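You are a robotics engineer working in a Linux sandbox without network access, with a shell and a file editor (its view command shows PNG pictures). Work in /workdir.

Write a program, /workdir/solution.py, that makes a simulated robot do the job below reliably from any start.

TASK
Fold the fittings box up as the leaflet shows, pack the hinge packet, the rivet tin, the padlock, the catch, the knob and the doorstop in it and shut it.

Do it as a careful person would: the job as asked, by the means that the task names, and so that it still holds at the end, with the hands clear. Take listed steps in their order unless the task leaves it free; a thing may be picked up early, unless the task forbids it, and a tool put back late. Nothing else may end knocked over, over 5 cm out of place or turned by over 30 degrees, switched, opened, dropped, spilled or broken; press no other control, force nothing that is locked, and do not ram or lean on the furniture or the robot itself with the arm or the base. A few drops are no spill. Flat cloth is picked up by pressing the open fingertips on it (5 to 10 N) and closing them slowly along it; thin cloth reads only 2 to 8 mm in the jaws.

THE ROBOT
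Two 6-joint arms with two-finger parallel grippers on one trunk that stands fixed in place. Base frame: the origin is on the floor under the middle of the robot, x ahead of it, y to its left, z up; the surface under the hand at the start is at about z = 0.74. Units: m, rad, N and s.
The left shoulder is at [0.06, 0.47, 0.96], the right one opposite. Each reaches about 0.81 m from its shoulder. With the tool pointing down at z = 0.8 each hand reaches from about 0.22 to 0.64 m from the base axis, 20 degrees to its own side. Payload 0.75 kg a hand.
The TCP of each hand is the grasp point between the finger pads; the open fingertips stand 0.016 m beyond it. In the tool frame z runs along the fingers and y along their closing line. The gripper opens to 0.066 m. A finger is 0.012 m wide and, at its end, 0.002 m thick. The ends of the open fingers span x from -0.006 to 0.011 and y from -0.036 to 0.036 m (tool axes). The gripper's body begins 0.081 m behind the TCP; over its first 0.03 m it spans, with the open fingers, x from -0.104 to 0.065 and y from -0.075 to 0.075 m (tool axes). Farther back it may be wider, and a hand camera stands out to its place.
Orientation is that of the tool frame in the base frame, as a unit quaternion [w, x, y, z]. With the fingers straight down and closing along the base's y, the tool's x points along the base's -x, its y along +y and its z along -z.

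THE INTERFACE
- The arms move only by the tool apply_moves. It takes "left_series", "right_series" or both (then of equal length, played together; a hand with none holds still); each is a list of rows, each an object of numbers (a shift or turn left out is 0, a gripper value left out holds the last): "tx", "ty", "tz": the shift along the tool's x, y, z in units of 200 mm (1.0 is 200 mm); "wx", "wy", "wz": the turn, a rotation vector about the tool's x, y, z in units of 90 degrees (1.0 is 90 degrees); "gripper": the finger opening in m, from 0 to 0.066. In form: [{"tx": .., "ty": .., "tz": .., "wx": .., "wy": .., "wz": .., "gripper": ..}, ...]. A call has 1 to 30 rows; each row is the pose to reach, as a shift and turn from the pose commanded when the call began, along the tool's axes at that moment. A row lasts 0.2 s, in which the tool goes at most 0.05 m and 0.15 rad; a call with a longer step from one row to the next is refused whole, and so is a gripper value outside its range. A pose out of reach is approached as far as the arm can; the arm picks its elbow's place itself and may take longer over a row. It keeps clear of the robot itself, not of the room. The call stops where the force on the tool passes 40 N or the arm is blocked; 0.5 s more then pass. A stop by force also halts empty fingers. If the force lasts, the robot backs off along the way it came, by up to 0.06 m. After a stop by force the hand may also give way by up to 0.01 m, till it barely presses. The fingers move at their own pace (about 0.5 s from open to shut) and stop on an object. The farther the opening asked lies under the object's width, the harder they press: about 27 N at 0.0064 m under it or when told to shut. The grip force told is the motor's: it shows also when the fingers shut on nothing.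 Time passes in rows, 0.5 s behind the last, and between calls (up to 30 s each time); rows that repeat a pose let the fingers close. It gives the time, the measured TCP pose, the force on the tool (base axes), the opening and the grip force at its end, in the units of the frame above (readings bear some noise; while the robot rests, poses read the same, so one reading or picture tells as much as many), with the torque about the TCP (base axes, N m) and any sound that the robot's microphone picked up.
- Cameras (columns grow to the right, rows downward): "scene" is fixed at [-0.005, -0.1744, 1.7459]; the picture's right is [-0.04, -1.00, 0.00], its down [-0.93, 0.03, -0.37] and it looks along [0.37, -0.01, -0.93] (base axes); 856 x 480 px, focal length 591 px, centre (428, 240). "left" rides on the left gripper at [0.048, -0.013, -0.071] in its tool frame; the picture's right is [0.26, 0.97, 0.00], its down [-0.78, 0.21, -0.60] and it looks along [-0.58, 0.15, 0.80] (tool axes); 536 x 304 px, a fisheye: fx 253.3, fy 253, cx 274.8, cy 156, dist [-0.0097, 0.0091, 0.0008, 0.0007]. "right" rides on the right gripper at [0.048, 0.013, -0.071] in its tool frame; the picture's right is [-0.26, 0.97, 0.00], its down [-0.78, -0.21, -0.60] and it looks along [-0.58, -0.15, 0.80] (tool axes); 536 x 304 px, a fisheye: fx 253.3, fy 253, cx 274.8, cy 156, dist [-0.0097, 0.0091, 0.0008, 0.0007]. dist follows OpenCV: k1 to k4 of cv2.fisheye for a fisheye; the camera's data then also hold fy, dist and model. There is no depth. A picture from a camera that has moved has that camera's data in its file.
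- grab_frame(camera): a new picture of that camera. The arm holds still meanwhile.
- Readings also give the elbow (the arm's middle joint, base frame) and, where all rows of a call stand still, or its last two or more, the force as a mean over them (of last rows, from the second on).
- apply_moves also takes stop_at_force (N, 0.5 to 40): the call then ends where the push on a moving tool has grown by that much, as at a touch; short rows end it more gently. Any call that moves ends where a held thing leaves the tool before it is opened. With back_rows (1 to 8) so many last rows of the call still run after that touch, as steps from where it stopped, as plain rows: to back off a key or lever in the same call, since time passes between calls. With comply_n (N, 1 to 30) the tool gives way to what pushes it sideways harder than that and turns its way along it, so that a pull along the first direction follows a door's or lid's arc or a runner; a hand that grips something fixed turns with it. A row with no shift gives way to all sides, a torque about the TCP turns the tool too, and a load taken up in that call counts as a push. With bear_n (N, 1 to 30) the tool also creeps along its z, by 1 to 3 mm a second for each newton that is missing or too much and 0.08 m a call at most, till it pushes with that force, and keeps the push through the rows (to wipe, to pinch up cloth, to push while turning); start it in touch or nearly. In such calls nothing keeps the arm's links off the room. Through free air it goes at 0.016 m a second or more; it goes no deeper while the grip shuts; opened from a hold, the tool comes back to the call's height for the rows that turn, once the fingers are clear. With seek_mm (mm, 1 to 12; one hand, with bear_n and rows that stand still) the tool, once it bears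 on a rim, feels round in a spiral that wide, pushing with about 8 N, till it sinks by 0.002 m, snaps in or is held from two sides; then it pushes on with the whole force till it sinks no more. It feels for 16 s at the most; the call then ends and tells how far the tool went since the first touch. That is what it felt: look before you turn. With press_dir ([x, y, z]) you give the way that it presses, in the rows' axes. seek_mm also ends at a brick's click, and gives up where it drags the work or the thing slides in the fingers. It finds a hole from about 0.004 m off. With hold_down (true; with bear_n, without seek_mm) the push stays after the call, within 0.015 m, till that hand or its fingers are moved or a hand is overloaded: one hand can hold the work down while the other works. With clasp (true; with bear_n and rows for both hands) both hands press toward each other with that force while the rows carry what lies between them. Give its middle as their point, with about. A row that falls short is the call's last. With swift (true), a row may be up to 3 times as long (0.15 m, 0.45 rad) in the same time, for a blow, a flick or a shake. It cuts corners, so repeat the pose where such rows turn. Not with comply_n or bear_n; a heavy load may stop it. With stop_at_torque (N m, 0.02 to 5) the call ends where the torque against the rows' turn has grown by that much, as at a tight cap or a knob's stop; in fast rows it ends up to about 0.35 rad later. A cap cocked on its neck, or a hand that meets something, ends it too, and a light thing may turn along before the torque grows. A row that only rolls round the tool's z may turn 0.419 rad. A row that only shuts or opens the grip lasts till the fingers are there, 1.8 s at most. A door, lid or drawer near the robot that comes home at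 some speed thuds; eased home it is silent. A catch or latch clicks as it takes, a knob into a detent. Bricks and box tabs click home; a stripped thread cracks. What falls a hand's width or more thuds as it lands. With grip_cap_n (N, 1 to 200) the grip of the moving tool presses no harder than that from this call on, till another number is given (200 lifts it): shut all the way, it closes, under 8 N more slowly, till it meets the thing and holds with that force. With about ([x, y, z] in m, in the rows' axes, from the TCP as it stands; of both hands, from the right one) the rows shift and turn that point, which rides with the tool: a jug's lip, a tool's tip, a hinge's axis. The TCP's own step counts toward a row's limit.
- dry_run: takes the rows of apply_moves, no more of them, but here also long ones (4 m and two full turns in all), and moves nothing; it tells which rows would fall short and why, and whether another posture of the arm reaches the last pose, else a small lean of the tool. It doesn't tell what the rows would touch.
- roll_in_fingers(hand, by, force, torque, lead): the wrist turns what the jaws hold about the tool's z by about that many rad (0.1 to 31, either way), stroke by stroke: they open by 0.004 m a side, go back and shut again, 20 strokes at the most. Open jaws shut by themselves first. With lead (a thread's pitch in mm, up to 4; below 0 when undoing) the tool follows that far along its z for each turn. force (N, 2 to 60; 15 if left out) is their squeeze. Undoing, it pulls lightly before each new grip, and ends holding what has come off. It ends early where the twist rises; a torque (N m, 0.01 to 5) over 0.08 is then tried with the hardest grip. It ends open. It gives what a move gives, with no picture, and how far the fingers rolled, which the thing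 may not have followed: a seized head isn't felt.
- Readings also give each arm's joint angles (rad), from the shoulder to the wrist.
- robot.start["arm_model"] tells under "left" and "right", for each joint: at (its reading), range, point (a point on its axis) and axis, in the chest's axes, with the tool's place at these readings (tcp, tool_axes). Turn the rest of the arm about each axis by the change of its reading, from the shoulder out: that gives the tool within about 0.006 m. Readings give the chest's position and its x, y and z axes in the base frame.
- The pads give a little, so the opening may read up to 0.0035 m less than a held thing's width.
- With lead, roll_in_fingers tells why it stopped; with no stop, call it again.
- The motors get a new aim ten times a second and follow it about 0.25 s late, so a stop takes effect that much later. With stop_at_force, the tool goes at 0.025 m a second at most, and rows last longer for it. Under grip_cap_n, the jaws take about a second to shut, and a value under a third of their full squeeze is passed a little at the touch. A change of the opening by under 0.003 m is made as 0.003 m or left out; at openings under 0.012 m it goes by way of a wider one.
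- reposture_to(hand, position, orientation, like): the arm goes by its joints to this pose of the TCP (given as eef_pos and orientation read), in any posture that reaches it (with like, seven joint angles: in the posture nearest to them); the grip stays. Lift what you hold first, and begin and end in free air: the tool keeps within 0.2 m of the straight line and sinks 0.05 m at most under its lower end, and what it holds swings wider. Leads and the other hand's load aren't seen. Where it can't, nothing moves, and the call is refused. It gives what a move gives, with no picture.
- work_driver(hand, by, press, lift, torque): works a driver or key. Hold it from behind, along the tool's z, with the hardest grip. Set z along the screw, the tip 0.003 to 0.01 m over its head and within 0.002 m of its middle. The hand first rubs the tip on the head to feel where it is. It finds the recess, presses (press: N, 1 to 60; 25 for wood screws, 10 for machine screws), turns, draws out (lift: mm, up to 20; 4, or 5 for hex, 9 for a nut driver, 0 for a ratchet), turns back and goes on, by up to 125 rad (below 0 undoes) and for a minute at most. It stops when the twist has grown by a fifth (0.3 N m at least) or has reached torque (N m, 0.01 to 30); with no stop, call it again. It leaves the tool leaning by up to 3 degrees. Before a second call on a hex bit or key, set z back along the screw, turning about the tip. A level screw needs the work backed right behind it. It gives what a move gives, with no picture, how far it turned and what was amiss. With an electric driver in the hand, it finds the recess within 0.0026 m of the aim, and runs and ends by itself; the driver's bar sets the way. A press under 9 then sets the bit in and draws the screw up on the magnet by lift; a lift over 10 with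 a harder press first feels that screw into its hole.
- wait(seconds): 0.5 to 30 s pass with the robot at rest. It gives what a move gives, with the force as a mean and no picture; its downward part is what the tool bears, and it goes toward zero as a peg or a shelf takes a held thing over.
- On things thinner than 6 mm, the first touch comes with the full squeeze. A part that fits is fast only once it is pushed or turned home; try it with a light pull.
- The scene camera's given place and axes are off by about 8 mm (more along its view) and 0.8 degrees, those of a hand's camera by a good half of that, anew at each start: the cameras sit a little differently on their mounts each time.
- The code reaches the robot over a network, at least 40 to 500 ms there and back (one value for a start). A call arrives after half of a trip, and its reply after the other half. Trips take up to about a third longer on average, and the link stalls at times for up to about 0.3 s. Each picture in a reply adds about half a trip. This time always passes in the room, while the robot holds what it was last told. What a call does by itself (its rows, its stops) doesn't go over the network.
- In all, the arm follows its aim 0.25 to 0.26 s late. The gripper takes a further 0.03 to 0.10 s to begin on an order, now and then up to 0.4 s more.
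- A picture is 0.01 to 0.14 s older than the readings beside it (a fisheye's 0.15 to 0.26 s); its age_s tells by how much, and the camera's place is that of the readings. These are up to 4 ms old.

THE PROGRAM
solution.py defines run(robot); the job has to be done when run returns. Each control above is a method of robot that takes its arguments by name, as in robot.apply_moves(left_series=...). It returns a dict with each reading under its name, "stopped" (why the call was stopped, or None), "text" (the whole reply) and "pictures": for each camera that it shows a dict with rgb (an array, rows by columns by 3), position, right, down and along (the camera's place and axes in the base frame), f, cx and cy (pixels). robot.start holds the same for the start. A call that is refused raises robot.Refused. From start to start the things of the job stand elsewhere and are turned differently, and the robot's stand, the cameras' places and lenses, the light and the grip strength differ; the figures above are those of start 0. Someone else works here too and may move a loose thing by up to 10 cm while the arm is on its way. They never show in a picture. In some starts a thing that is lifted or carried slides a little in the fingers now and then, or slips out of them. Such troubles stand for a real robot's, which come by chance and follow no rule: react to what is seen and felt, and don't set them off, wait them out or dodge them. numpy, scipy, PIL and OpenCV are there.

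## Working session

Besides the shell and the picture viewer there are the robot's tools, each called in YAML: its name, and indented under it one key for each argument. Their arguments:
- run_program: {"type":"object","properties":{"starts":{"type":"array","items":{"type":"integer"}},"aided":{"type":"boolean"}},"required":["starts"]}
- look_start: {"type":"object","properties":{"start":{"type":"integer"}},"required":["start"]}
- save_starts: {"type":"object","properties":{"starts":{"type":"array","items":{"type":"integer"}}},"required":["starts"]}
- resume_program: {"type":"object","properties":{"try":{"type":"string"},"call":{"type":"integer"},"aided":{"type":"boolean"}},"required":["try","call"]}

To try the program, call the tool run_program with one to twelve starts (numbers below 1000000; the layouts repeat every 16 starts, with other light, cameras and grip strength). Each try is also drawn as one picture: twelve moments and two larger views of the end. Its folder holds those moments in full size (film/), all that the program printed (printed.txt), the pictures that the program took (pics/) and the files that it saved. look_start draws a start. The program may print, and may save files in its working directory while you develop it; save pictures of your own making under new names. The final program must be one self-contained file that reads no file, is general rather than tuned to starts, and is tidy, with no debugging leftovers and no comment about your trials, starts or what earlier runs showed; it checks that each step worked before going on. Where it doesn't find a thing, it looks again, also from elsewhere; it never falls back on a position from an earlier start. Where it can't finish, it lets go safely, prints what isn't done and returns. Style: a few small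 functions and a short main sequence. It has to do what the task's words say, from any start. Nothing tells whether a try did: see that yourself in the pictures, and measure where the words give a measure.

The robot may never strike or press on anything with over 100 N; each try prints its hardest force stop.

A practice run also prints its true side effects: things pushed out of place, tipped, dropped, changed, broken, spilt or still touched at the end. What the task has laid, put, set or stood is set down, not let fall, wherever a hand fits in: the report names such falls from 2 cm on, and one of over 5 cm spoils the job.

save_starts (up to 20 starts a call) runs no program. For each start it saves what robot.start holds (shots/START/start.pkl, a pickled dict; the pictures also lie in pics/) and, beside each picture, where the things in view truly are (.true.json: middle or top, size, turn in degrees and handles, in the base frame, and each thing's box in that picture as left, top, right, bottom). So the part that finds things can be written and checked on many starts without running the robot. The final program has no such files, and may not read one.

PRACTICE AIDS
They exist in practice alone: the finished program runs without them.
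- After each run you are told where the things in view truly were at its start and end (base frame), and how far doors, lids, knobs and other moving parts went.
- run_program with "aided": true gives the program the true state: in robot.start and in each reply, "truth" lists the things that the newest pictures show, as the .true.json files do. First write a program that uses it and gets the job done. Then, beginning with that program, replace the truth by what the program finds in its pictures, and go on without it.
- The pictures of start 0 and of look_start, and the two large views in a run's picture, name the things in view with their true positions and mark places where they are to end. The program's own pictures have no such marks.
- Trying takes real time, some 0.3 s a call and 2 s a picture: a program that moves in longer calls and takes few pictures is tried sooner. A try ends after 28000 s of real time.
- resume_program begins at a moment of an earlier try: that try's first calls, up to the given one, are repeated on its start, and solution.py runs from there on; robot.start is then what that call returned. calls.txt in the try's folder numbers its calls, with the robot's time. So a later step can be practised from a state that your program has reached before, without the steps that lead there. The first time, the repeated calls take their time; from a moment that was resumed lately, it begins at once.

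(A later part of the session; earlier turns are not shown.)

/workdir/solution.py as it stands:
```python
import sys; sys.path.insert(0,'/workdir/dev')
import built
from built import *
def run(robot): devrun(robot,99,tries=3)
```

```bash
cd /workdir; cat src/j_*.py src/k_*.py; cat dev/m1.py; cat dev/build.py; ls dev
```

```text
# ---------------------------------------------------------------- the lid

LID = 'back', 'lid', 'flap'
LID_POSES = [*product(range(1, 92, 9), range(1, 60, 9), [62]), *((87, a, 175 - a) for a in (74, 81, 88, 95))]


def slope(box):
    """How steep the line from the back wall's foot to the lid's end is."""
    return box.angle('back') + 0.73 * box.angle('lid')


def turned_over(box):
    """How far the lid has turned from lying flat on the bench: 180 when the box is shut."""
    return box.angle('back') + box.angle('lid')


def flap_goal(box, angles, width=0, reach=20, off=0, pull=0):
    """One finger behind the flap at some reach from its hinge, pointing along it as well as the bench allows."""
    p, _ = box.on('flap', (0, -263.3 - reach, -SKIN - off), dict(zip(LID, angles)))
    p += pull * unit(p + (0, 74, 0))
    return at(box, vec(*p[:2], max(p[2], 0)), FLAP.axes(min(90 - sum(angles), 45)), width, FLAP.finger,
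              (0, 0, -3 * (p[2] < 0)))


def take_flap(job):
    """Gets a finger under the flap, lifts it clear of the bench and pinches it. Gives the lid's angles."""
    arm, now = job.right, job.box.angle(LID)
    hold(job, job.left, ON_FRONT_WALL)
    job.travel(arm, flap_goal(job.box, now, 36, 53, 15).raised(25))
    job.move(arm, flap_goal(job.box, now, 36, 53, 15).raised(7))
    job.settle(arm, 2)
    job.look(*job.arms, scan={'back': (), 'flap': ()})
    now = job.box.angle(LID)
    job.move(arm, *(flap_goal(job.box, now, 36, reach, 15) for reach in (50, 30)), step=6)
    dbg(state='scooped')
    lifted = max(now[0], 25), *now[1:]
    job.move(arm, flap_goal(job.box, np.mean([now, lifted], 0), 36, 24), flap_goal(job.box, lifted, 14, 20, 4), step=12)
    job.move(arm, flap_goal(job.box, lifted), hold=3)
    dbg(state='pinched')
    return lifted


def swing_flap(job, bent, rest):
    """Takes the lid by its flap, bends its three hinges to some angles for a while, and lets go at others."""
    start = take_flap(job)
    job.move(job.right, *(flap_goal(job.box, a, pull=5) for a in np.linspace(start, bent, 9)[1:]), step=20)
    job.wait(4)
    dbg(state='bent')
    job.right.bias = np.zeros(6)
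    job.move(job.right, *(flap_goal(job.box, a) for a in np.linspace(bent, rest, 6)), step=20)
    job.move(job.right, *(flap_goal(job.box, rest, 36, reach, 16) for reach in (20, 20, 20, 75)))
    job.box.angles['lid'] = 0
    job.look(*job.arms, scan={'back': range(3, 58, 9), 'flap': (start[2], rest[2])})


def wing_goal(box, name, bearing, radius, roll, width, lifted=True):
    """The fingers at a wing's end, pointing along its hinge: at some bearing and radius from that, and rolled."""
    side = 1 if 'far' in name else -1
    p, _ = box.on(name, (side * (92.3 + radius), -225, 0), {name: bearing, **({'back': 52, 'lid': 3} if lifted else {})})
    return Goal(box.point(p), box.axes @ about(0, np.radians(35)) @ tool(0, 0) @ yawed(-side * roll), width)


def reach_wing(job, name, goal):
    """Looks at a wing from close by and slides the open fingers over its end."""
    job.travel(job.right, goal().backed(55))
    job.settle(job.right, 2)
    job.look(*job.arms, scan={'back': (), name: ()})
    job.move(job.right, goal().backed(45), goal(), step=15)


def leave_wing(job, name, *angles):
    job.move(job.right, job.right.goal.backed(55))
    job.look(*job.arms, scan={'back': (), name: angles})


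def turn_wing(job, name):
    """Pinches a wing and turns it up about its hinge."""
    def goal(angle, width=0, lifted=True):
        return wing_goal(job.box, name, angle, 26, angle, width, lifted)

    arm, start = job.right, job.box.angle(name)
    reach_wing(job, name, lambda: goal(start, 36, False))
    job.move(arm, goal(start, 14), step=15)
    job.grip(arm, 0)
    dbg(state='pinched')
    job.move(arm, *map(goal, np.linspace(start, 130, 9)), turn=0.14)
    job.wait(3)
    dbg(state='bent')
    arm.bias = np.zeros(6)
    job.move(arm, *map(goal, (110, 90, 70)), turn=0.14)
    job.move(arm, goal(70, 30), goal(70, 30), goal(70, 30, False))
    leave_wing(job, name, start, 50, 60, 70, 80)


def squeeze_wing(job, name):
    """Takes a raised wing and the lid between the fingers and squeezes them flat together."""
    def goal(angle, loose=0, lifted=True):
        half = (180 - angle) / 2
        radius, width = 28 * np.cos(np.radians(half)) - 6, 56 * np.sin(np.radians(half)) + 2
        return wing_goal(job.box, name, 180 - half, radius - loose, -half, min(width + loose, OPEN), lifted)

    arm, start = job.right, job.box.angle(name)
    reach_wing(job, name, lambda: goal(start, 16, False))
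    job.move(arm, goal(start, 0, False), *map(goal, np.linspace(start + 15, 158, 7)), step=12)
    dbg(state='squeezed')
    job.move(arm, goal(172).opened(0), hold=10)
    dbg(state='bent')
    arm.bias = np.zeros(6)
    job.move(arm, *map(goal, (150, 125, 100)), goal(90, 14, False), step=15)
    leave_wing(job, name, start, 85, 92, 99)


def fold_wing(job, name):
    """Creases a wing of the raised lid until it points inward enough to pass the side wall."""
    hold(job, job.left, ON_FRONT_WALL)
    job.unsure = {name: ANY_ANGLE}
    for _ in range(5):
        if job.box.angle(name) > 86:
            return
        (turn_wing if job.box.angle(name) < 55 else squeeze_wing)(job, name)
    raise Failed(f'the {name} does not stay in')


def lid_goal(box, back, lid=0, reach=118, off=0, force=0):
    """The fingertips on the lid's outer face at some reach from its hinge; under a low lid, the fingers at its edge."""
    angles, axes = {'back': back, 'lid': lid}, tool(90, 45)
    p, panel = box.on('lid', (0, -125 - reach, -SKIN - off), angles)
    if back < 45:
        p = np.maximum(box.on('lid', (0, -264.8, -SKIN), angles)[0] + axes @ (5 + off, 0, 140 - reach), (-99, -999, 8))
    else:
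        p -= 4.5 * axes[:, 0] * np.clip(8 * axes[:, 0] @ panel[:, 2], -1, 1)
    return Goal(box.point(p), box.axes @ axes, 40, box.axes @ panel[:, 2] * force)


def raise_lid(job):
    """Gets the right hand's fingers under the lid and pushes the back wall upright."""
    hold(job, job.left, ON_FRONT_WALL)
    job.travel(job.right, lid_goal(job.box, slope(job.box), reach=160, off=10))
    job.settle(job.right, 2)
    job.move(job.right, lid_goal(job.box, slope(job.box), off=10), step=8)
    job.move(job.right, *(lid_goal(job.box, a, force=0.7) for a in np.linspace(slope(job.box), 92, 12)), step=20)
    dbg(state='raised')


def tip_lid(job):
    """Tips the raised lid over the box until the flap hangs over the front wall, and leaves the right hand on it."""
    def tip(*angles):
        job.move(job.right, *(lid_goal(job.box, 90, a, force=1.5) for a in angles), step=15)

    tip(10, 20, 30, 38, 46)
    job.right.holding = True
    let_go(job, job.left)
    job.move(job.left, at(job.box, (0, 125, 100), tool(-90, 45), 40))
    tip(54, 63)
    job.settle(job.right, 2)
    job.look(job.left, scan={LID: [(*pair, flap) for pair in ((90, 58), (90, 63), (84, 68)) for flap in (45, 62)]})
    if abs(turned_over(job.box) - 152) > 10:
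        raise Failed('the lid has not tipped over')


def tuck_flap(job):
    """Backs the box with one hand, while the other, astride the flap's hinge, guides it in behind the front wall."""
    def goal(angles, reach=26, off=0, force=0, down=0):
        p, axes = job.box.on('flap', (0, -263.3 - reach, -SKIN - off), dict(zip(LID, angles)))
        return at(job.box, p, FRONT.axes(45), 31, FRONT.finger, axes[:, 2] * force - UP * down)

    def behind(v, z=39, force=0):
        return at(job.box, (0, v, z), tool(90, 45), push=(0, force, 0))

    (left, right), now = job.arms, vec(*job.box.angle(LID))
    job.travel(left, goal(now, 50, 35))
    job.move(left, goal(now, off=12))
    job.settle(left, 2)
    job.move(left, goal(now + (0, 2, 3), force=1), step=5)
    dbg(state='touched')
    job.move(right, lid_goal(job.box, *now[:2], off=15), behind(-100, 70), behind(-95))
    job.move(right, behind(-82, force=2), step=5)
    job.settle(right, 2)
    dbg(state='backed')
    job.move(left, *(goal((90, 64, a), force=1 + 3 * ramp(a, 60, 100)) for a in np.linspace(now[2] + 10, 118, 5)), step=8)
    dbg(state='118')
    job.move(left, goal((90, 70, 118), force=4, down=1.5), goal((90, 78, 116), force=4, down=1.5), step=6)
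    dbg(state='78')


def press_lid(job):
    """Lets go of the tucked flap with one finger while the other, which lies on the lid, presses that home."""
    def goal(v, z, tilt, width, force):
        return at(job.box, (0, v, z), FRONT.axes(tilt), width, -FRONT.finger, (0, 0, -force))

    job.move(job.left, goal(35, 76, 30, 36, 1), goal(37, 75, 20, 50, 1), goal(38, 74, 20, OPEN, 1), step=5)
    dbg(state='freed')
    job.move(job.left, goal(40, 54, 20, OPEN, 3), step=5)
    dbg(state='down')
    if job.left.tip[2] > job.left.goal.tip[2] + 12:
        raise Failed('the flap has not gone in')
    job.move(job.left, goal(40, 54, 20, OPEN, 12))
    job.wait(6)
    dbg(state='home')
    job.move(job.left, goal(40, 110, 20, OPEN, 0), step=10)
    job.box.angles.update(zip(LID, (88, 94, 85)))
# ---------------------------------------------------------------- the job

def stations(job):
    """Where the box is to lie for the side walls, for the front wall, and for the rest."""
    edge = MAP[job.room.bench & (abs(MAP[..., 1]) < 10)][:, 0].min()
    return vec((np.clip(edge + 162, 400, 422), 75, 0), (390, 40, 0), (385, 8, 0))


def get_ready(job):
    calibrate(job, [(-60, 10, 0), (-20, 40, 90), (-130, 40, -90), (-30, 40, -90)])


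def make_room(job):
    clear_way(job, stations(job))
    drag(job, stations(job)[0])
    calibrate(job, [(30, 40, -90), (0, 10, 0), (-100, 15, -45), (-80, 40, 90)])


def fold_sides(job):
    drag(job, stations(job)[0])
    for crease in SIDES:
        fold(job, job.left, ON_BASE, crease, 151, 6, 79)


def fold_front_ears(job):
    drag(job, stations(job)[1])
    for name in ('near front ear', 'far front ear'):
        fold_ear(job, job.left, BEHIND_BASE, name, 133, 64)


def fold_front(job):
    drag(job, stations(job)[1])
    fold(job, job.left, BEHIND_BASE, FRONT, 97, 6, 38)
    if job.box.angle('top') < 30:
        prefold_wall(job)


def lock_front(job):
    roll_wall(job)
    job.locked = seat_tabs(job)
    if not job.locked:
        job.look(*job.arms, scan={'front': (40, 55, 90), 'top': (50, 70), 'inner': (10, 55, 105)})
        raise Failed('the tabs do not click')
    job.box.angles.update(dict.fromkeys(WALLS, 90), top=80, inner=100)


def fold_back_ears(job):
    drag(job, stations(job)[2])
    for name in ('near back ear', 'far back ear'):
        fold_ear(job, job.right, ON_FRONT_WALL, name, 148, 83)


def lift_flap(job):
    drag(job, stations(job)[2])
    fold(job, job.right, ON_LID, FLAP, 40, 0, 12)


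def fold_back(job):
    job.unsure = {LID[:2]: list(product(range(1, 58, 8), (1, 10, 20, 30))), 'flap': range(1, 60, 9)}
    swing_flap(job, (90, 8, 0), (40, 2, 10))
    if job.box.angle('back') < 26:
        raise Failed('the back wall does not stay up')


def fold_wings(job):
    for name in ('near wing', 'far wing'):
        fold_wing(job, name)


def fold_flap(job):
    job.unsure = {'flap': ANY_ANGLE}
    swing_flap(job, (25, 5, 115), (39, 2, 62))
    let_go(job)
    if job.box.angle('flap') < 45:
        raise Failed('the flap does not stay bent')


def pack_all(job):
    survey(job)
    for name in FITTINGS:
        if not job.packed(name):
            pack(job, name)


def shut(job):
    job.unsure = {LID: LID_POSES}
    if turned_over(job.box) < 175:
        raise_lid(job)
        tip_lid(job)
        tuck_flap(job)
        press_lid(job)
        review(job)
    if turned_over(job.box) < 175:
        raise Failed('the lid does not stay shut')


STEPS = {'finding the box': get_ready, 'making room': make_room, 'the side walls': fold_sides,
         'the front ears': fold_front_ears, 'the front wall': fold_front, 'locking the front wall': lock_front,
         'getting under the lid': lift_flap, 'the back ears': fold_back_ears, 'the back wall': fold_back,
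         'the wings': fold_wings, 'the flap': fold_flap, 'packing': pack_all, 'shutting the lid': shut}


def withdraw(job):
    """Lets go of the box and takes both hands out of the way."""
    for arm in job.arms:
        arm.holding = None
        arm.rest()
        if arm.tip[2] < BENCH + 120:
            job.grip(arm, min(arm.width + 15, OPEN), grip_cap_n=200)
            job.move(arm, arm.goal.backed(40), arm.goal.backed(40).raised(30), step=15)
    job.park()


def review(job):
    """Lets go and looks at everything anew."""
    withdraw(job)
    survey(job)
    if job.unsure:
        inspect(job)


def attempt(job, step, recover=review, tries=6):
    """Does a step, and after a failure recovers and tries again. Tells whether it worked."""
    for k in range(tries):
        try:
            if k:
                recover(job)
            step(job)
            job.unsure = {}
            return True
        except (Failed, ValueError, cv2.error) as trouble:
            print('Trouble:', trouble)
            dbg(failed=trouble)
    return False


def run(robot):
    job, left = Job(robot), list(STEPS)
    while left and attempt(job, STEPS[left[0]]):
        left.pop(0)
    attempt(job, withdraw, withdraw)
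    print('Not done: ' + ', '.join(left) if left else 'The box is folded, packed and shut.')
def run(robot): devrun(robot,99,tries=3)
import glob,sys,re
src=''.join(open(f).read().rstrip('\n')+'\n\n\n' for f in sorted(glob.glob('/workdir/src/[a-z]_*.py'))).rstrip('\n')+'\n'
if sys.argv[1:]==['final']:
    open('/workdir/solution.py','w').write(''.join(l for l in src.splitlines(True) if 'dbg(' not in l))
else:
    open('/workdir/dev/built.py','w').write(src+'\n'+open('/workdir/dev/tail.py').read())
    open('/workdir/solution.py','w').write("import sys; sys.path.insert(0,'/workdir/dev')\nimport built\nfrom built import *\n"+open(sys.argv[1]).read())
__pycache__
an10.py
an10b.py
an10c.py
build.py
built.py
cal.pkl
ctl.py
data.py
design.py
ev1.py
ev2.py
ev3.py
ev4.py
ev5.py
ev6.py
final_083.py
fr2.py
fric.py
job.py
kin.py
lib.py
m1.py
m2.py
m3.py
m4.py
m5.py
mos.py
old.py
ov.py
p.sh
pv.py
reach.py
reach2.py
rect.py
s14.py
shots.py
src_080
src_082
src_083
src_085
stiff.py
sum.sh
t.py
t1.py
t2.py
t3.py
t4.py
t5.py
t6.py
tail.py
tops.py
views.py
vis.py
zm.py
zoom.py
```

```bash
cd /workdir; cat dev/tail.py; cat dev/sum.sh; cat dev/t5.py; ls; ls runs | tail -30
```

```text
import pickle,glob,time,os,sys
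np.set_printoptions(suppress=True,linewidth=200,precision=1)
TRUE={'front':'front wall','top':'wall top','inner':'inner wall','back':'back wall','lid':'lid','flap':'lid flap','far side':'left side','near side':'right side','far front ear':'left front ear','near front ear':'right front ear','far back ear':'left back ear','near back ear':'right back ear','far wing':'left lid wing','near wing':'right lid wing'}
def say(*a):
    with open('log.txt','a') as f: print(*a,file=f)
class D: truth={}; n=0; job=None; log=[]; pics=0; quiet=False
def tbox():
    t=D.truth.get('fittings box')
    return t and Box(t['centre'][0]*1000,t['centre'][1]*1000,t['yaw']%360-180,{k:D.truth[n]['now'] for k,n in TRUE.items() if n in D.truth})
def tplace(k):
    t=D.truth.get(k)
    if not t: return None
    c=np.array(t['centre'])*1000; c[2]=BENCH
    if k=='padlock': c=c-12*yawed(t['yaw'])[:,0]
    return vec(*c,t['yaw'])
def take(r):
    for t in r.get('truth',[]): D.truth[t['name'].replace('fittings box ','')]=t
_call=Rig.call
def call(self,control,**a):
    if D.job is not self: D.job=self; take(self.robot.start)
    try: r=_call(self,control,**a)
    except Failed as e: D.n+=1; raise
    D.n+=1; take(r)
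    for h in('left','right'):
        F=r.get(h+'_wrist_force')
        if F is not None and norm(F)>33 and control=='apply_moves': say('   force',D.n,h,np.round(F),sys._getframe(3).f_code.co_name)
    for l in r['text'].split('\n'):
        if l and not l.startswith(('left_','right_','chest','time_s','left joints','right joints','taken','stops so far')): say('   !!',D.n,l[:200])
    return r
Rig.call=call
_view=Job.view
def view(self,arm=None):
    v=_view(self,arm); v.n=D.n
    D.log.append(dict(n=D.n,cam=arm.name if arm else 'scene',position=v.position,axes=v.axes,free=np.packbits(v.free),box=(self.box.place.copy(),dict(self.box.angles)),truth=dict(D.truth),places=dict(self.places),errors=self.errors.copy(),
        arms={a.name:dict(q=a.joints,reading=a.reading,tip=a.tip,axes=a.axes,position=a.position,width=a.width) for a in self.arms},caller=sys._getframe(2).f_code.co_name))
    return v
Job.view=view
def save(): pickle.dump(D.log,open('views.pkl','wb'))
SHORT={'front':'F','top':'T','inner':'I','back':'B','lid':'L','flap':'P','far side':'fs','near side':'ns','far front ear':'ffe','near front ear':'nfe','far back ear':'fbe','near back ear':'nbe','far wing':'fw','near wing':'nw'}
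def hands(j):
    t=tbox() or j.box
    return ' '.join(f"{a.name[0]}{np.round(t.local(a.tip)).astype(int)}e{np.round((a.tip-a.goal.tip)@t.axes).astype(int)}w{a.width:.0f}F{np.round(j.reply[a.name+'_wrist_force']).astype(int)}" for a in j.arms if norm(a.goal.tip-a.park.tip)>60)
def dbg(**k):
    j=D.job; T=f"{D.n} t{j.reply['time_s']:.0f}"
    for key,v in k.items():
        t=tbox()
        if key=='route':
            if v[2]>3: say('   route',D.n+1,v[0],v[1],round(v[2]),v[3])
        elif key=='sight': say(T,'sight',v[0] and v[0].name,f'{v[2].share:.2f}',v[2].cameras[0][:3],np.degrees(v[2].cameras[0][3:]))
        elif key=='misfit': D.misfit=v
        elif key=='found': pass
        elif key=='look':
            arms,hinge,f=v; b=f.box; D.log[-1]['fit']=(b.place.copy(),dict(b.angles))
            for l in D.log[-max(len(arms),1):]: l['fit']=(b.place.copy(),dict(b.angles)); l['hinge']=hinge; l['group']=D.n
            hinge=hinge and hinges_of(hinge); names=[n for n in SHORT if (hinge and n in hinge) or (t and abs(b.angle(n)-t.angle(n))>5)]
            say(T,'look',''.join(a.name[0] for a in arms) or 'S',sys._getframe(2).f_code.co_name,f'{f.share:.2f}',np.round(b.place).astype(int),b.place-t.place if t else '',*[f"{SHORT[n]}={b.angle(n):.0f}/{t.angle(n) if t else 0:.0f}" for n in names])
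        elif key=='item':
            p=tplace(v[0]); e=v[1]-p if p is not None and v[1] is not None else None
            if e is not None: tn=FITTINGS[v[0]].turns; e[3]=(e[3]+tn/2)%tn-tn/2 if tn else 0
            if sys._getframe(1).f_code.co_name!='survey' or (v[2]<0.55 and not j.packed(v[0])) or (e is not None and norm(e[:2])>15 and v[2]>0.4 and j.sightings): say(T,'item',v[0],None if v[1] is None else np.round(v[1]).astype(int),f'{v[2]:.2f}',e)
        elif key=='plan':
            c=v[2]; say(T,'plan',v[0],f'{v[1]:.1f}',c and (c.arm.name,np.round(c.take.axes[:,2],2).tolist(),np.round(c.place).astype(int).tolist()))
        elif key=='state':
            if D.aided and not v.startswith('lean') and v!='20':
                j.view(); t=tbox()
            say(T,'state',v,*([np.round(t.place).astype(int)]+[f'{SHORT[n]}={a:.0f}' for n,a in t.angles.items() if abs(a)>3 and not(j.locked and n in WALLS and abs(a-90)<4)] if t else []),hands(j))
        elif key=='failed':
            import traceback
            say(T,'FAILED',v,[f'{f.name}:{f.lineno}' for f in traceback.extract_tb(v.__traceback__)[1:]],hands(j))
        else: say(T,key,v)
def checkpoint(job,k):
    r,rep=job.robot,job.reply; job.robot=None; job.reply={a:b for a,b in rep.items() if a!='pictures'}
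    pickle.dump((job,D.n,D.truth),open(f'ck{k}.pkl','wb')); job.robot,job.reply=r,rep
    say(f"==== step {k} call {D.n} t{rep['time_s']:.0f} cpu{time.process_time():.0f}",time.strftime('%H:%M'),list(STEPS)[k] if k<len(STEPS) else 'end')
def restore(robot,states=True):
    D.aided='truth' in robot.start and states; t=robot.start['time_s']; job,first=Job(robot),0
    if t>1:
        for f in sorted(glob.glob('/workdir/runs/*/log.txt'),reverse=True):
            for k,n,tt in re.findall(r'==== step (\d+) call (\d+) t(\d+)',open(f).read()):
                if abs(int(tt)-t)<1.1 and not first and os.path.exists(f.replace('log.txt',f'ck{k}.pkl')):
                    j,n,truth=pickle.load(open(f.replace('log.txt',f'ck{k}.pkl'),'rb'))
                    if all(np.allclose(j.reply[h+'_joint angles'],robot.start[h+'_joint angles'],atol=0.004) for h in('left','right')):
                        job,D.n,D.truth,first=j,n,truth,int(k); job.robot=robot; job.unsure={}; say("restored",f,k); [setattr(a,'steady',getattr(a,'steady',False)) for a in job.arms]
        assert first
    D.job=job; take(robot.start)
    return job,first
def devrun(robot,last=99,tries=4,states=True,begun=None):
    job,first=begun or restore(robot,states)
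    try:
        for k in range(first,min(last+1,len(STEPS))):
            checkpoint(job,k)
            if not attempt(job,list(STEPS.values())[k],review,tries): print('stopped in step',k); return job
        checkpoint(job,k+1)
        if k+1==len(STEPS): attempt(job,withdraw); print('done')
    finally: save()
    return job
#!/bin/bash
# sum.sh RUN from-step [to-step] [width] : compact log
d=/workdir/runs/$1; [ -d $d ] || d=$(ls -d /workdir/runs/$1*)
for r in $d; do echo "## $(basename $r)"; awk -v s="==== step ${2:-0} " -v e="==== step $((${3:-98}+1)) " 'index($0,s)==1{p=1} index($0,e)==1{p=0} p' $r/log.txt | grep -v "sight\|look . press\|look . pry\|look lr drag\|state dragged\|state 0\|state 20\| plan \| held \|!! .* stopped in row" | sed -E 's/ (T|I|fbe|nbe|fw|nw)=-?[0-9]+(\/-?[0-9]+)?\b/ &/g; s/  (T|I)=(8[0-9]|9[0-9]|10[0-9])(\/[0-9]+)?//g; s/  (fbe|nbe|fw|nw)=(8[0-9]|9[0-9])\b( |$)/\3/g; s/  (fbe|nbe|fw|nw)=(8[0-9]|9[0-9])\b( |$)/\3/g; s/ +/ /g; s/the force on the tool passed its limit at/FORCE/; s/ \(the readings are from after the stop\)//; s/; the commanded pose is now the measured one//' | cut -c1-${4:-220}; done
import sys,pickle,glob
sys.path.insert(0,'/workdir/dev')
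from built import *
np.set_printoptions(suppress=True,linewidth=200,precision=2)
J=[pickle.load(open(f,'rb'))[0] for f in sorted(glob.glob('/workdir/runs/08[02]*/ck6.pkl'))]
tree=cKDTree(np.vstack([j.room.boards for j in J]))
L,R=J[0].arms; L.offsets=R.offsets=np.zeros(6)
def chk(tag,arm,G,other=None):
    Q=[arm.solve(g) for g in G]; B=[arm.balls(q,g.width) for (q,e),g in zip(Q,G)]
    print(tag,'ease',[round(e) for q,e in Q],'board',round(min((tree.query(b[:,:3])[0]-b[:,3]).min() for b in B)),'head',[round(headroom(b)[b[:,3]>15].min()) for b in B],'jump',round(abs(np.diff([q for q,e in Q]+[Q[-1][0]],axis=0)).max(),2), 'gap',other is not None and round(min(gap(b,other) for b in B)))
for pl in ((385,8,0),(393,18,2),(378,-2,-2)):
    box=Box(*pl); print(pl)
    g=ON_LID.goal(box,L); chk('hold',L,[g.raised(35),g]); hb=L.balls(L.solve(g)[0],40)
    chk('pry',R,[FLAP.goal(box,a) for a in (0,16,32)],hb)
    g=ON_FRONT_WALL.goal(box,L); hb=L.balls(L.solve(g)[0],40)
    chk('back',R,[flap_goal(box,(0,0,15),36,53,15),flap_goal(box,(0,0,15),36,30,15)]+[flap_goal(box,a,pull=5) for a in np.linspace((25,0,15),(90,8,0),9)],hb)
    chk('flap',R,[flap_goal(box,(39,0,10),36,53,15)]+[flap_goal(box,a,pull=5) for a in np.linspace((39,0,10),(25,5,115),9)]+[flap_goal(box,(39,2,62),36,75,16)],hb)
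    chk('press',L,[at(box,(0,v,z),FRONT.axes(t),w,-FRONT.finger) for v,z,t,w in ((35,76,45,31),(35,76,30,36),(38,74,20,66),(40,54,20,66),(40,110,20,66))])
dev
pics
runs
shots
solution.py
src
start0
tmp
081_start15
082_start36
082_start37
082_start39
082_start41
082_start42
082_start43
082_start44
082_start45
082_start46
082_start47
083_start1000
083_start1001
083_start1002
083_start1003
083_start1004
083_start1005
084_start36
085_start1000
085_start1004
085_start48
085_start49
085_start50
085_start51
085_start53
085_start55
085_start58
085_start61
085_start62
085_start63
```

```bash
cd /workdir; ls dev/src_083; cat dev/src_083/j_*.py | head -120; sed -n 1,110p dev/src_083/k_*.py; grep -n "Crease(" dev/src_083/i_*.py
```

```text
a_geom.py
b_box.py
c_view.py
d_arm.py
e_find.py
f_rig.py
g_job.py
h_carry.py
i_fold.py
j_lid.py
k_main.py
# ---------------------------------------------------------------- the lid

LID = 'back', 'lid', 'flap'
LID_POSES = [*product(range(1, 92, 9), range(1, 60, 9), [62]), *((87, a, 175 - a) for a in (74, 81, 88, 95))]


def lid_goal(box, back, lid=0, reach=118, off=0, force=0):
    """The fingertips on the lid's outer face at some reach from its hinge; under a low lid, the fingers at its edge."""
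    angles, axes = {'back': back, 'lid': lid}, tool(90, 45)
    p, panel = box.on('lid', (0, -125 - reach, -SKIN - off), angles)
    if back < 45:
        p = np.maximum(box.on('lid', (0, -264.8, -SKIN), angles)[0] + axes @ (5 + off, 0, 140 - reach), (-99, -999, 8))
    else:
        p -= 4.5 * axes[:, 0] * np.clip(8 * axes[:, 0] @ panel[:, 2], -1, 1)
    return Goal(box.point(p), box.axes @ axes, 40, box.axes @ panel[:, 2] * force)


def slope(box):
    return box.angle('back') + 0.73 * box.angle('lid')


def turned_over(box):
    """How far the lid has turned from lying flat on the bench: 180 when the box is shut."""
    return box.angle('back') + box.angle('lid')


def lift_lid(job):
    """Lifts the lid by its flap, so that it stays far enough off the bench for the fingers to get under it."""
    def goal(back, lid, flap, width, reach=22, pull=0):
        p, _ = job.box.on('flap', (0, -263.3 - reach, 0), {'back': back, 'lid': lid, 'flap': flap})
        return at(job.box, p + pull * unit(p + (0, 74, 0)), FLAP.axes(90 - back - lid - flap), width)

    arm = job.right
    hold(job, job.left, ON_FRONT_WALL)
    job.travel(arm, goal(*job.box.angle(LID), 35, 60))
    job.settle(arm, 2)
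    job.look(arm, scan={'flap': ()})
    job.move(arm, goal(*job.box.angle(LID), 35))
    job.grip(arm, 0)
    way = np.linspace(job.box.angle(LID), (55, 12, 50), 7)[1:]
    job.move(arm, *(goal(*angles, 0, pull=5) for angles in way), step=20)
    job.wait(4)
    dbg(state='lifted')
    job.move(arm, goal(25, 5, 60, 0))
    job.grip(arm, 35, 3)
    job.move(arm, goal(25, 5, 60, 35, 70))
    job.look(*job.arms, scan={'back': range(1, 38, 6), 'lid': (1, 8, 15, 22)})


def raise_lid(job):
    """Gets the right hand's fingers under the lid and pushes the back wall upright."""
    job.unsure = {LID: LID_POSES}
    for _ in range(2):
        if job.box.angle('back') < 15:
            lift_lid(job)
    hold(job, job.left, ON_FRONT_WALL)
    job.travel(job.right, lid_goal(job.box, slope(job.box), reach=160, off=10))
    job.settle(job.right, 2)
    job.move(job.right, lid_goal(job.box, slope(job.box), off=10), step=8)
    job.move(job.right, *(lid_goal(job.box, a, force=0.7) for a in np.linspace(slope(job.box), 92, 12)), step=20)
    dbg(state='raised')


def crease_back(job):
    """Stands the back wall up and keeps it there a while. It then leans back far enough for the packing."""
    raise_lid(job)
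    job.wait(4)
    job.move(job.right, *(lid_goal(job.box, a) for a in (80, 65, 50, 40)), lid_goal(job.box, 33, reach=170), step=20)
    job.look(*job.arms, scan={'back': range(3, 58, 6), 'lid': (1, 10, 20)})
    let_go(job)
    if job.box.angle('back') < 26:
        raise Failed('the back wall does not stay up')


def tip_lid(job):
    """Tips the raised lid over the box until the flap hangs over the front wall, and leaves the right hand on it."""
    def tip(*angles):
        job.move(job.right, *(lid_goal(job.box, 90, a, force=1.5) for a in angles), step=15)

    tip(10, 20, 30, 38, 46)
    job.right.holding = True
    let_go(job, job.left)
    job.move(job.left, at(job.box, (0, 125, 100), tool(-90, 45), 40))
    tip(54, 63)
    job.settle(job.right, 2)
    job.look(job.left, scan={LID: [(*pair, flap) for pair in ((90, 58), (90, 63), (84, 68)) for flap in (45, 62)]})
    if abs(turned_over(job.box) - 152) > 10:
        raise Failed('the lid has not tipped over')


def tuck_flap(job):
    """Backs the box with one hand while the other guides the flap in behind the front wall."""
    def goal(angles, reach=26, off=0, force=0, down=0):
        p, axes = job.box.on('flap', (0, -263.3 - reach, -SKIN - off), dict(zip(LID, angles)))
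        return at(job.box, p, FRONT.axes(45), 31, FRONT.finger, axes[:, 2] * force - UP * down)

    def behind(v, z=39, force=0):
        return at(job.box, (0, v, z), tool(90, 45), push=(0, force, 0))

    (left, right), now = job.arms, vec(*job.box.angle(LID))
    job.travel(left, goal(now, 50, 35))
    job.move(left, goal(now, off=12))
    job.settle(left, 2)
    job.move(left, goal(now + (0, 2, 3), force=1), step=5)
    dbg(state='touched')
    job.move(right, lid_goal(job.box, *now[:2], off=15), behind(-100, 70), behind(-95))
    job.move(right, behind(-82, force=2), step=5)
    job.settle(right, 2)
    dbg(state='backed')
    job.move(left, *(goal((90, 64, a), force=1 + 3 * ramp(a, 60, 100)) for a in np.linspace(now[2] + 10, 118, 5)), step=8)
    dbg(state='118')
    job.move(left, goal((90, 70, 118), force=4, down=1.5), goal((90, 78, 116), force=4, down=1.5), step=6)
    dbg(state='78')
    job.move(left, at(job.box, (0, 75, 60), FRONT.axes(45), 31, FRONT.finger), step=5)
    job.move(left, at(job.box, (0, 120, 110), FRONT.axes(45), 31), also=[behind(-82)], step=10)
    job.look(left, scan={LID: [pose for pose in LID_POSES if pose[0] > 60 and pose[1] > 30]})
    if turned_over(job.box) < 155:
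        raise Failed('the flap has not gone in')


# ---------------------------------------------------------------- the job

def stations(job):
    """Where the box is to lie for the side walls, the front wall, the lid's panels and the back wall."""
    edge = MAP[job.room.bench & (abs(MAP[..., 1]) < 10)][:, 0].min()
    return vec((np.clip(edge + 162, 400, 422), 75, 0), (390, 40, 0), (np.clip(edge + 150, 392, 410), 95, 0), (385, 5, 0))


def get_ready(job):
    calibrate(job, [(-60, 10, 0), (-20, 40, 90), (-130, 40, -90), (-30, 40, -90)])


def make_room(job):
    clear_way(job, stations(job))
    drag(job, stations(job)[0])
    calibrate(job, [(30, 40, -90), (0, 10, 0), (-100, 15, -45), (-80, 40, 90)])


def fold_sides(job):
    drag(job, stations(job)[0])
    for crease in SIDES:
        fold(job, job.left, ON_BASE, crease, 151, 6, 79)


def fold_front_ears(job):
    drag(job, stations(job)[1])
    for name in ('near front ear', 'far front ear'):
        fold_ear(job, job.left, BEHIND_BASE, name, 133, 64)


def fold_front(job):
    drag(job, stations(job)[1])
    fold(job, job.left, BEHIND_BASE, FRONT, 97, 6, 38)
    if job.box.angle('top') < 30:
        prefold_wall(job)


def lock_front(job):
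    roll_wall(job)
    job.locked = seat_tabs(job)
    if not job.locked:
        job.look(*job.arms, scan={'front': (40, 55, 90), 'top': (50, 70), 'inner': (10, 55, 105)})
        raise Failed('the tabs do not click')
    job.box.angles.update(dict.fromkeys(WALLS, 90), top=80, inner=100)


def fold_lid_panels(job):
    drag(job, stations(job)[2])
    for crease, u in zip(WINGS, (-30, 30)):
        fold(job, job.right, ON_LID[u], crease, 172, 1.5, 88)
    fold(job, job.right, BY_LID_HINGE, FLAP, 112, 3, 52)


def fold_back(job):
    if slope(job.box) < 10:
        drag(job, stations(job)[3])
        for name in ('near back ear', 'far back ear'):
            fold_ear(job, job.right, ON_FRONT_WALL, name, 148, 83)
    crease_back(job)


def pack_all(job):
    survey(job)
    for name in FITTINGS:
        if not job.packed(name):
            pack(job, name)


def shut(job):
    if turned_over(job.box) < 155:
        raise_lid(job)
        tip_lid(job)
        tuck_flap(job)
    press_lid(job)
    review(job)
    if turned_over(job.box) < 175:
        raise Failed('the lid does not stay shut')


STEPS = {'finding the box': get_ready, 'making room': make_room, 'the side walls': fold_sides,
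         'the front ears': fold_front_ears, 'the front wall': fold_front, 'locking the front wall': lock_front,
         'the wings and the flap': fold_lid_panels, 'the back ears and the back wall': fold_back,
         'packing': pack_all, 'shutting the lid': shut}


def withdraw(job):
    """Lets go of the box and takes both hands out of the way."""
    for arm in job.arms:
        arm.holding = None
        arm.rest()
        if arm.tip[2] < BENCH + 120:
            job.grip(arm, min(arm.width + 15, OPEN), grip_cap_n=200)
            job.move(arm, arm.goal.backed(40), arm.goal.backed(40).raised(30), step=15)
    job.park()


def review(job):
    """Lets go and looks at everything anew."""
    withdraw(job)
    survey(job)
    if job.unsure:
        inspect(job)


def attempt(job, step, recover=review, tries=6):
    """Does a step, and after a failure recovers and tries again. Tells whether it worked."""
    for k in range(tries):
        try:
            if k:
                recover(job)
121:SIDES = Crease('far side', (96.4, 15), 51.4, 141, -90, 30, 10), Crease('near side', (-96.4, 15), 51.4, 141, -90, 12, 12)
122:WINGS = Crease('far wing', (92.3, -205), 43.2, 126, 90, 30, 10), Crease('near wing', (-92.3, -205), 43.2, 126, 90, 12, 12)
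123:FRONT = Crease('front', (0, 74.1), 105.9, 195, 0, 8, 9, 18)
124:FLAP = Crease('flap', (0, -263.3), 42.8, 175, 0, 8, 13)
```

View /workdir/start0/pics/000_scene.png

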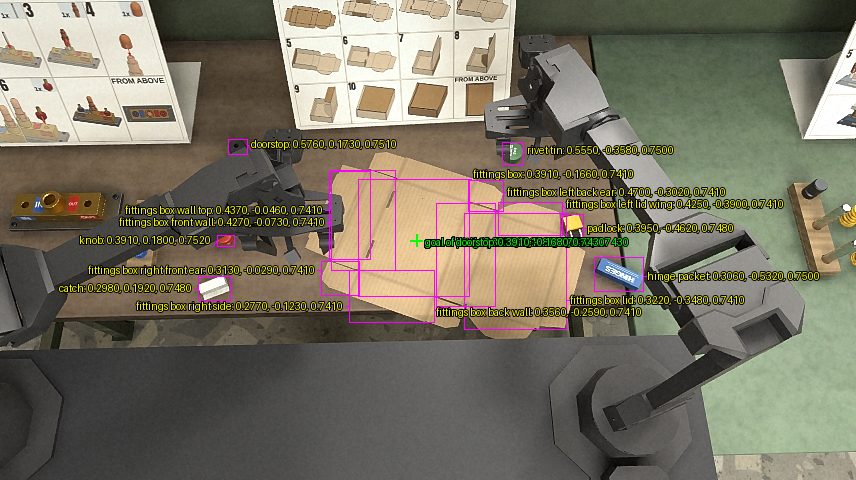

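```bash
cd /workdir; for d in runs/085* runs/084* runs/082*; do echo "$(basename $d): $(grep '====' $d/log.txt | tail -1)"; done; dev/sum.sh 085_start48 12 12 200 | head -40
```

```text
085_start1000: ==== step 9 call 437 t750 cpu40 22:51 the wings
085_start1004: ==== step 8 call 411 t834 cpu43 22:51 the back wall
085_start48: ==== step 12 call 920 t1594 cpu89 23:07 shutting the lid
085_start49: ==== step 8 call 398 t761 cpu36 22:50 the back wall
085_start50: ==== step 1 call 30 t82 cpu7 22:36 making room
085_start51: ==== step 9 call 519 t880 cpu74 22:54 the wings
085_start53: ==== step 8 call 407 t842 cpu41 22:51 the back wall
085_start55: ==== step 9 call 497 t904 cpu63 22:54 the wings
085_start58: ==== step 12 call 780 t1328 cpu73 23:02 shutting the lid
085_start61: ==== step 8 call 474 t914 cpu43 22:54 the back wall
085_start62: ==== step 6 call 314 t566 cpu30 22:47 getting under the lid
085_start63: ==== step 5 call 286 t521 cpu31 22:46 locking the front wall
084_start36: ==== step 11 call 560 t1005 cpu17 22:31 packing
082_start36: ==== step 7 call 471 t852 cpu42 20:51 the back ears and the back wall
082_start37: ==== step 7 call 446 t732 cpu42 20:49 the back ears and the back wall
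082_start39: ==== step 7 call 480 t827 cpu44 20:51 the back ears and the back wall
082_start41: ==== step 7 call 455 t920 cpu45 20:51 the back ears and the back wall
082_start42: ==== step 7 call 497 t861 cpu47 20:51 the back ears and the back wall
082_start43: ==== step 10 call 758 t1542 cpu86 21:03 end
082_start44: ==== step 7 call 488 t876 cpu44 20:52 the back ears and the back wall
082_start45: ==== step 10 call 763 t1316 cpu88 20:59 end
082_start46: ==== step 7 call 421 t769 cpu41 20:49 the back ears and the back wall
082_start47: ==== step 7 call 415 t912 cpu42 20:51 the back ears and the back wall
## 085_start48
==== step 12 call 920 t1594 cpu89 23:07 shutting the lid
929 t1617 state raised [347 3 -17] B=39 L=6 P=62 nw=97 l[-2 64 56]e[-2 0 -2]w39F[ 2 -1 22] r[ 1 -74 166]e[ 0 0 -1]w40F[-7 -8 1]
936 t1625 look l tip_lid 0.32 [348 0 -15] [ 1.3 -4.3 2.4] B=94/90 L=59/62 P=66/62
940 t1633 state touched [347 4 -17] B=90 L=64 P=73 nw=97 l[ 1 60 103]e[-2 0 -3]w31F[-7 7 4] r[ 1 33 110]e[1 2 0]w40F[-5 -6 3]
946 t1640 state backed [348 4 -17] B=90 L=63 P=74 nw=97 l[ 2 59 104]e[ 0 0 -2]w31F[-6 5 3] r[ 4 -83 44]e[-1 -1 1]w66F[1 3 4]
948 t1642 state 118 [357 -6 -17] B=84 L=68 P=76 nw=96 l[ 3 53 105]e[11 9 7]w30F[-6 17 8] r[ 0 -84 38]e[ 6 -8 -4]w66F[-1 -6 2]
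950 t1644 state 78 [358 -10 -17] B=87 L=83 P=64 nw=95 l[ 2 68 68]e[12 16 1]w29F[5 9 7] r[ -2 -82 37]e[ 7 -10 -5]w66F[-2 -6 3]
952 t1646 state freed [356 -9 -16] B=90 L=79 P=68 nw=95 l[-9 73 63]e[-2 -2 0]w66F[ 8 -11 -4] r[ -9 -80 37]e[-1 -7 -5]w66F[-3 -3 1]
954 t1648 state down [356 -9 -16] B=90 L=88 P=16 nw=95 l[-9 75 46]e[-2 -3 3]w66F[ 0 0 13] r[ -9 -79 37]e[-1 -7 -5]w66F[-3 -4 2]
957 t1656 state home [356 -9 -16] B=90 L=88 P=-5 nw=95 l[-9 76 44]e[-2 -2 1]w66F[ 0 -2 19] r[ -9 -79 37]e[-1 -6 -5]w66F[-2 -3 2]
968 t1676 look S review 0.49 [360 -5 -16] [ 4.4 -2. -0.6] B=70/52 L=23/53 P=58/16 fw=96/90
977 t1702 look S inspect 0.49 [358 -5 -15] [ 2.4 -2.5 -0.1] B=51/52 L=64/53 P=61/16 fw=99/90
977 t1702 FAILED the lid does not stay shut ['shut:1871'] r[ -51 -233 147]e[ 1 -1 1]w66F[-1 -2 -7]
981 t1721 look S review 0.49 [361 -5 -16] [ 4.5 -2.3 -0.7] B=69/52 L=23/53 P=59/16 fw=99/90
990 t1745 look S inspect 0.49 [359 -5 -15] [ 2.5 -2.5 -0.1] B=51/52 L=64/53 P=60/16 fw=100/90
1000 t1781 state raised [356 -3 -15] B=52 L=54 P=16 nw=95 l[ 0 64 56]e[-2 1 -2]w40F[ 2 0 21] r[ 1 -75 170]e[-1 0 3]w40F[ 8 11 -3]
1002 t1784 FAILED stopped in row 9 (right hand): FORCE 40 N ['shut:1866', 'tip_lid:1724', 'tip:1722', 'move:843', 'play:828'] l[ 1 75 55]e[0 0 0]w41F[-1 3 3] r[ 2 13 180]e[0 0 0]w40F[6 7 0]
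1009 t1800 look S review 0.50 [369 17 -16] [ 5.1 -3.8 -0.2] B=73/61 L=18/61 P=76/20 nbe=86/95 fw=98/89
1018 t1826 look S inspect 0.51 [365 19 -16] [ 1.4 -2.4 -0.4] B=51/51 L=47/53 P=71/20 fw=97/89
1028 t1862 state raised [364 21 -16] B=51 L=53 P=20 nw=95 l[ 0 63 56]e[-2 0 -2]w39F[ 3 -3 17] r[ 1 -76 167]e[-1 0 -1]w40F[-8 -9 1]
 force 1030 right [-14. -20. 25.] tip
1033 t1869 FAILED stopped in row 4 (right hand): FORCE 40 N ['shut:1866', 'tip_lid:1728', 'tip:1722', 'move:843', 'play:828'] l[ -2 112 104]e[0 0 0]w40F[-4 1 0] r[ 2 37 175]e[0 0 0]w40F[7 7 0]
```

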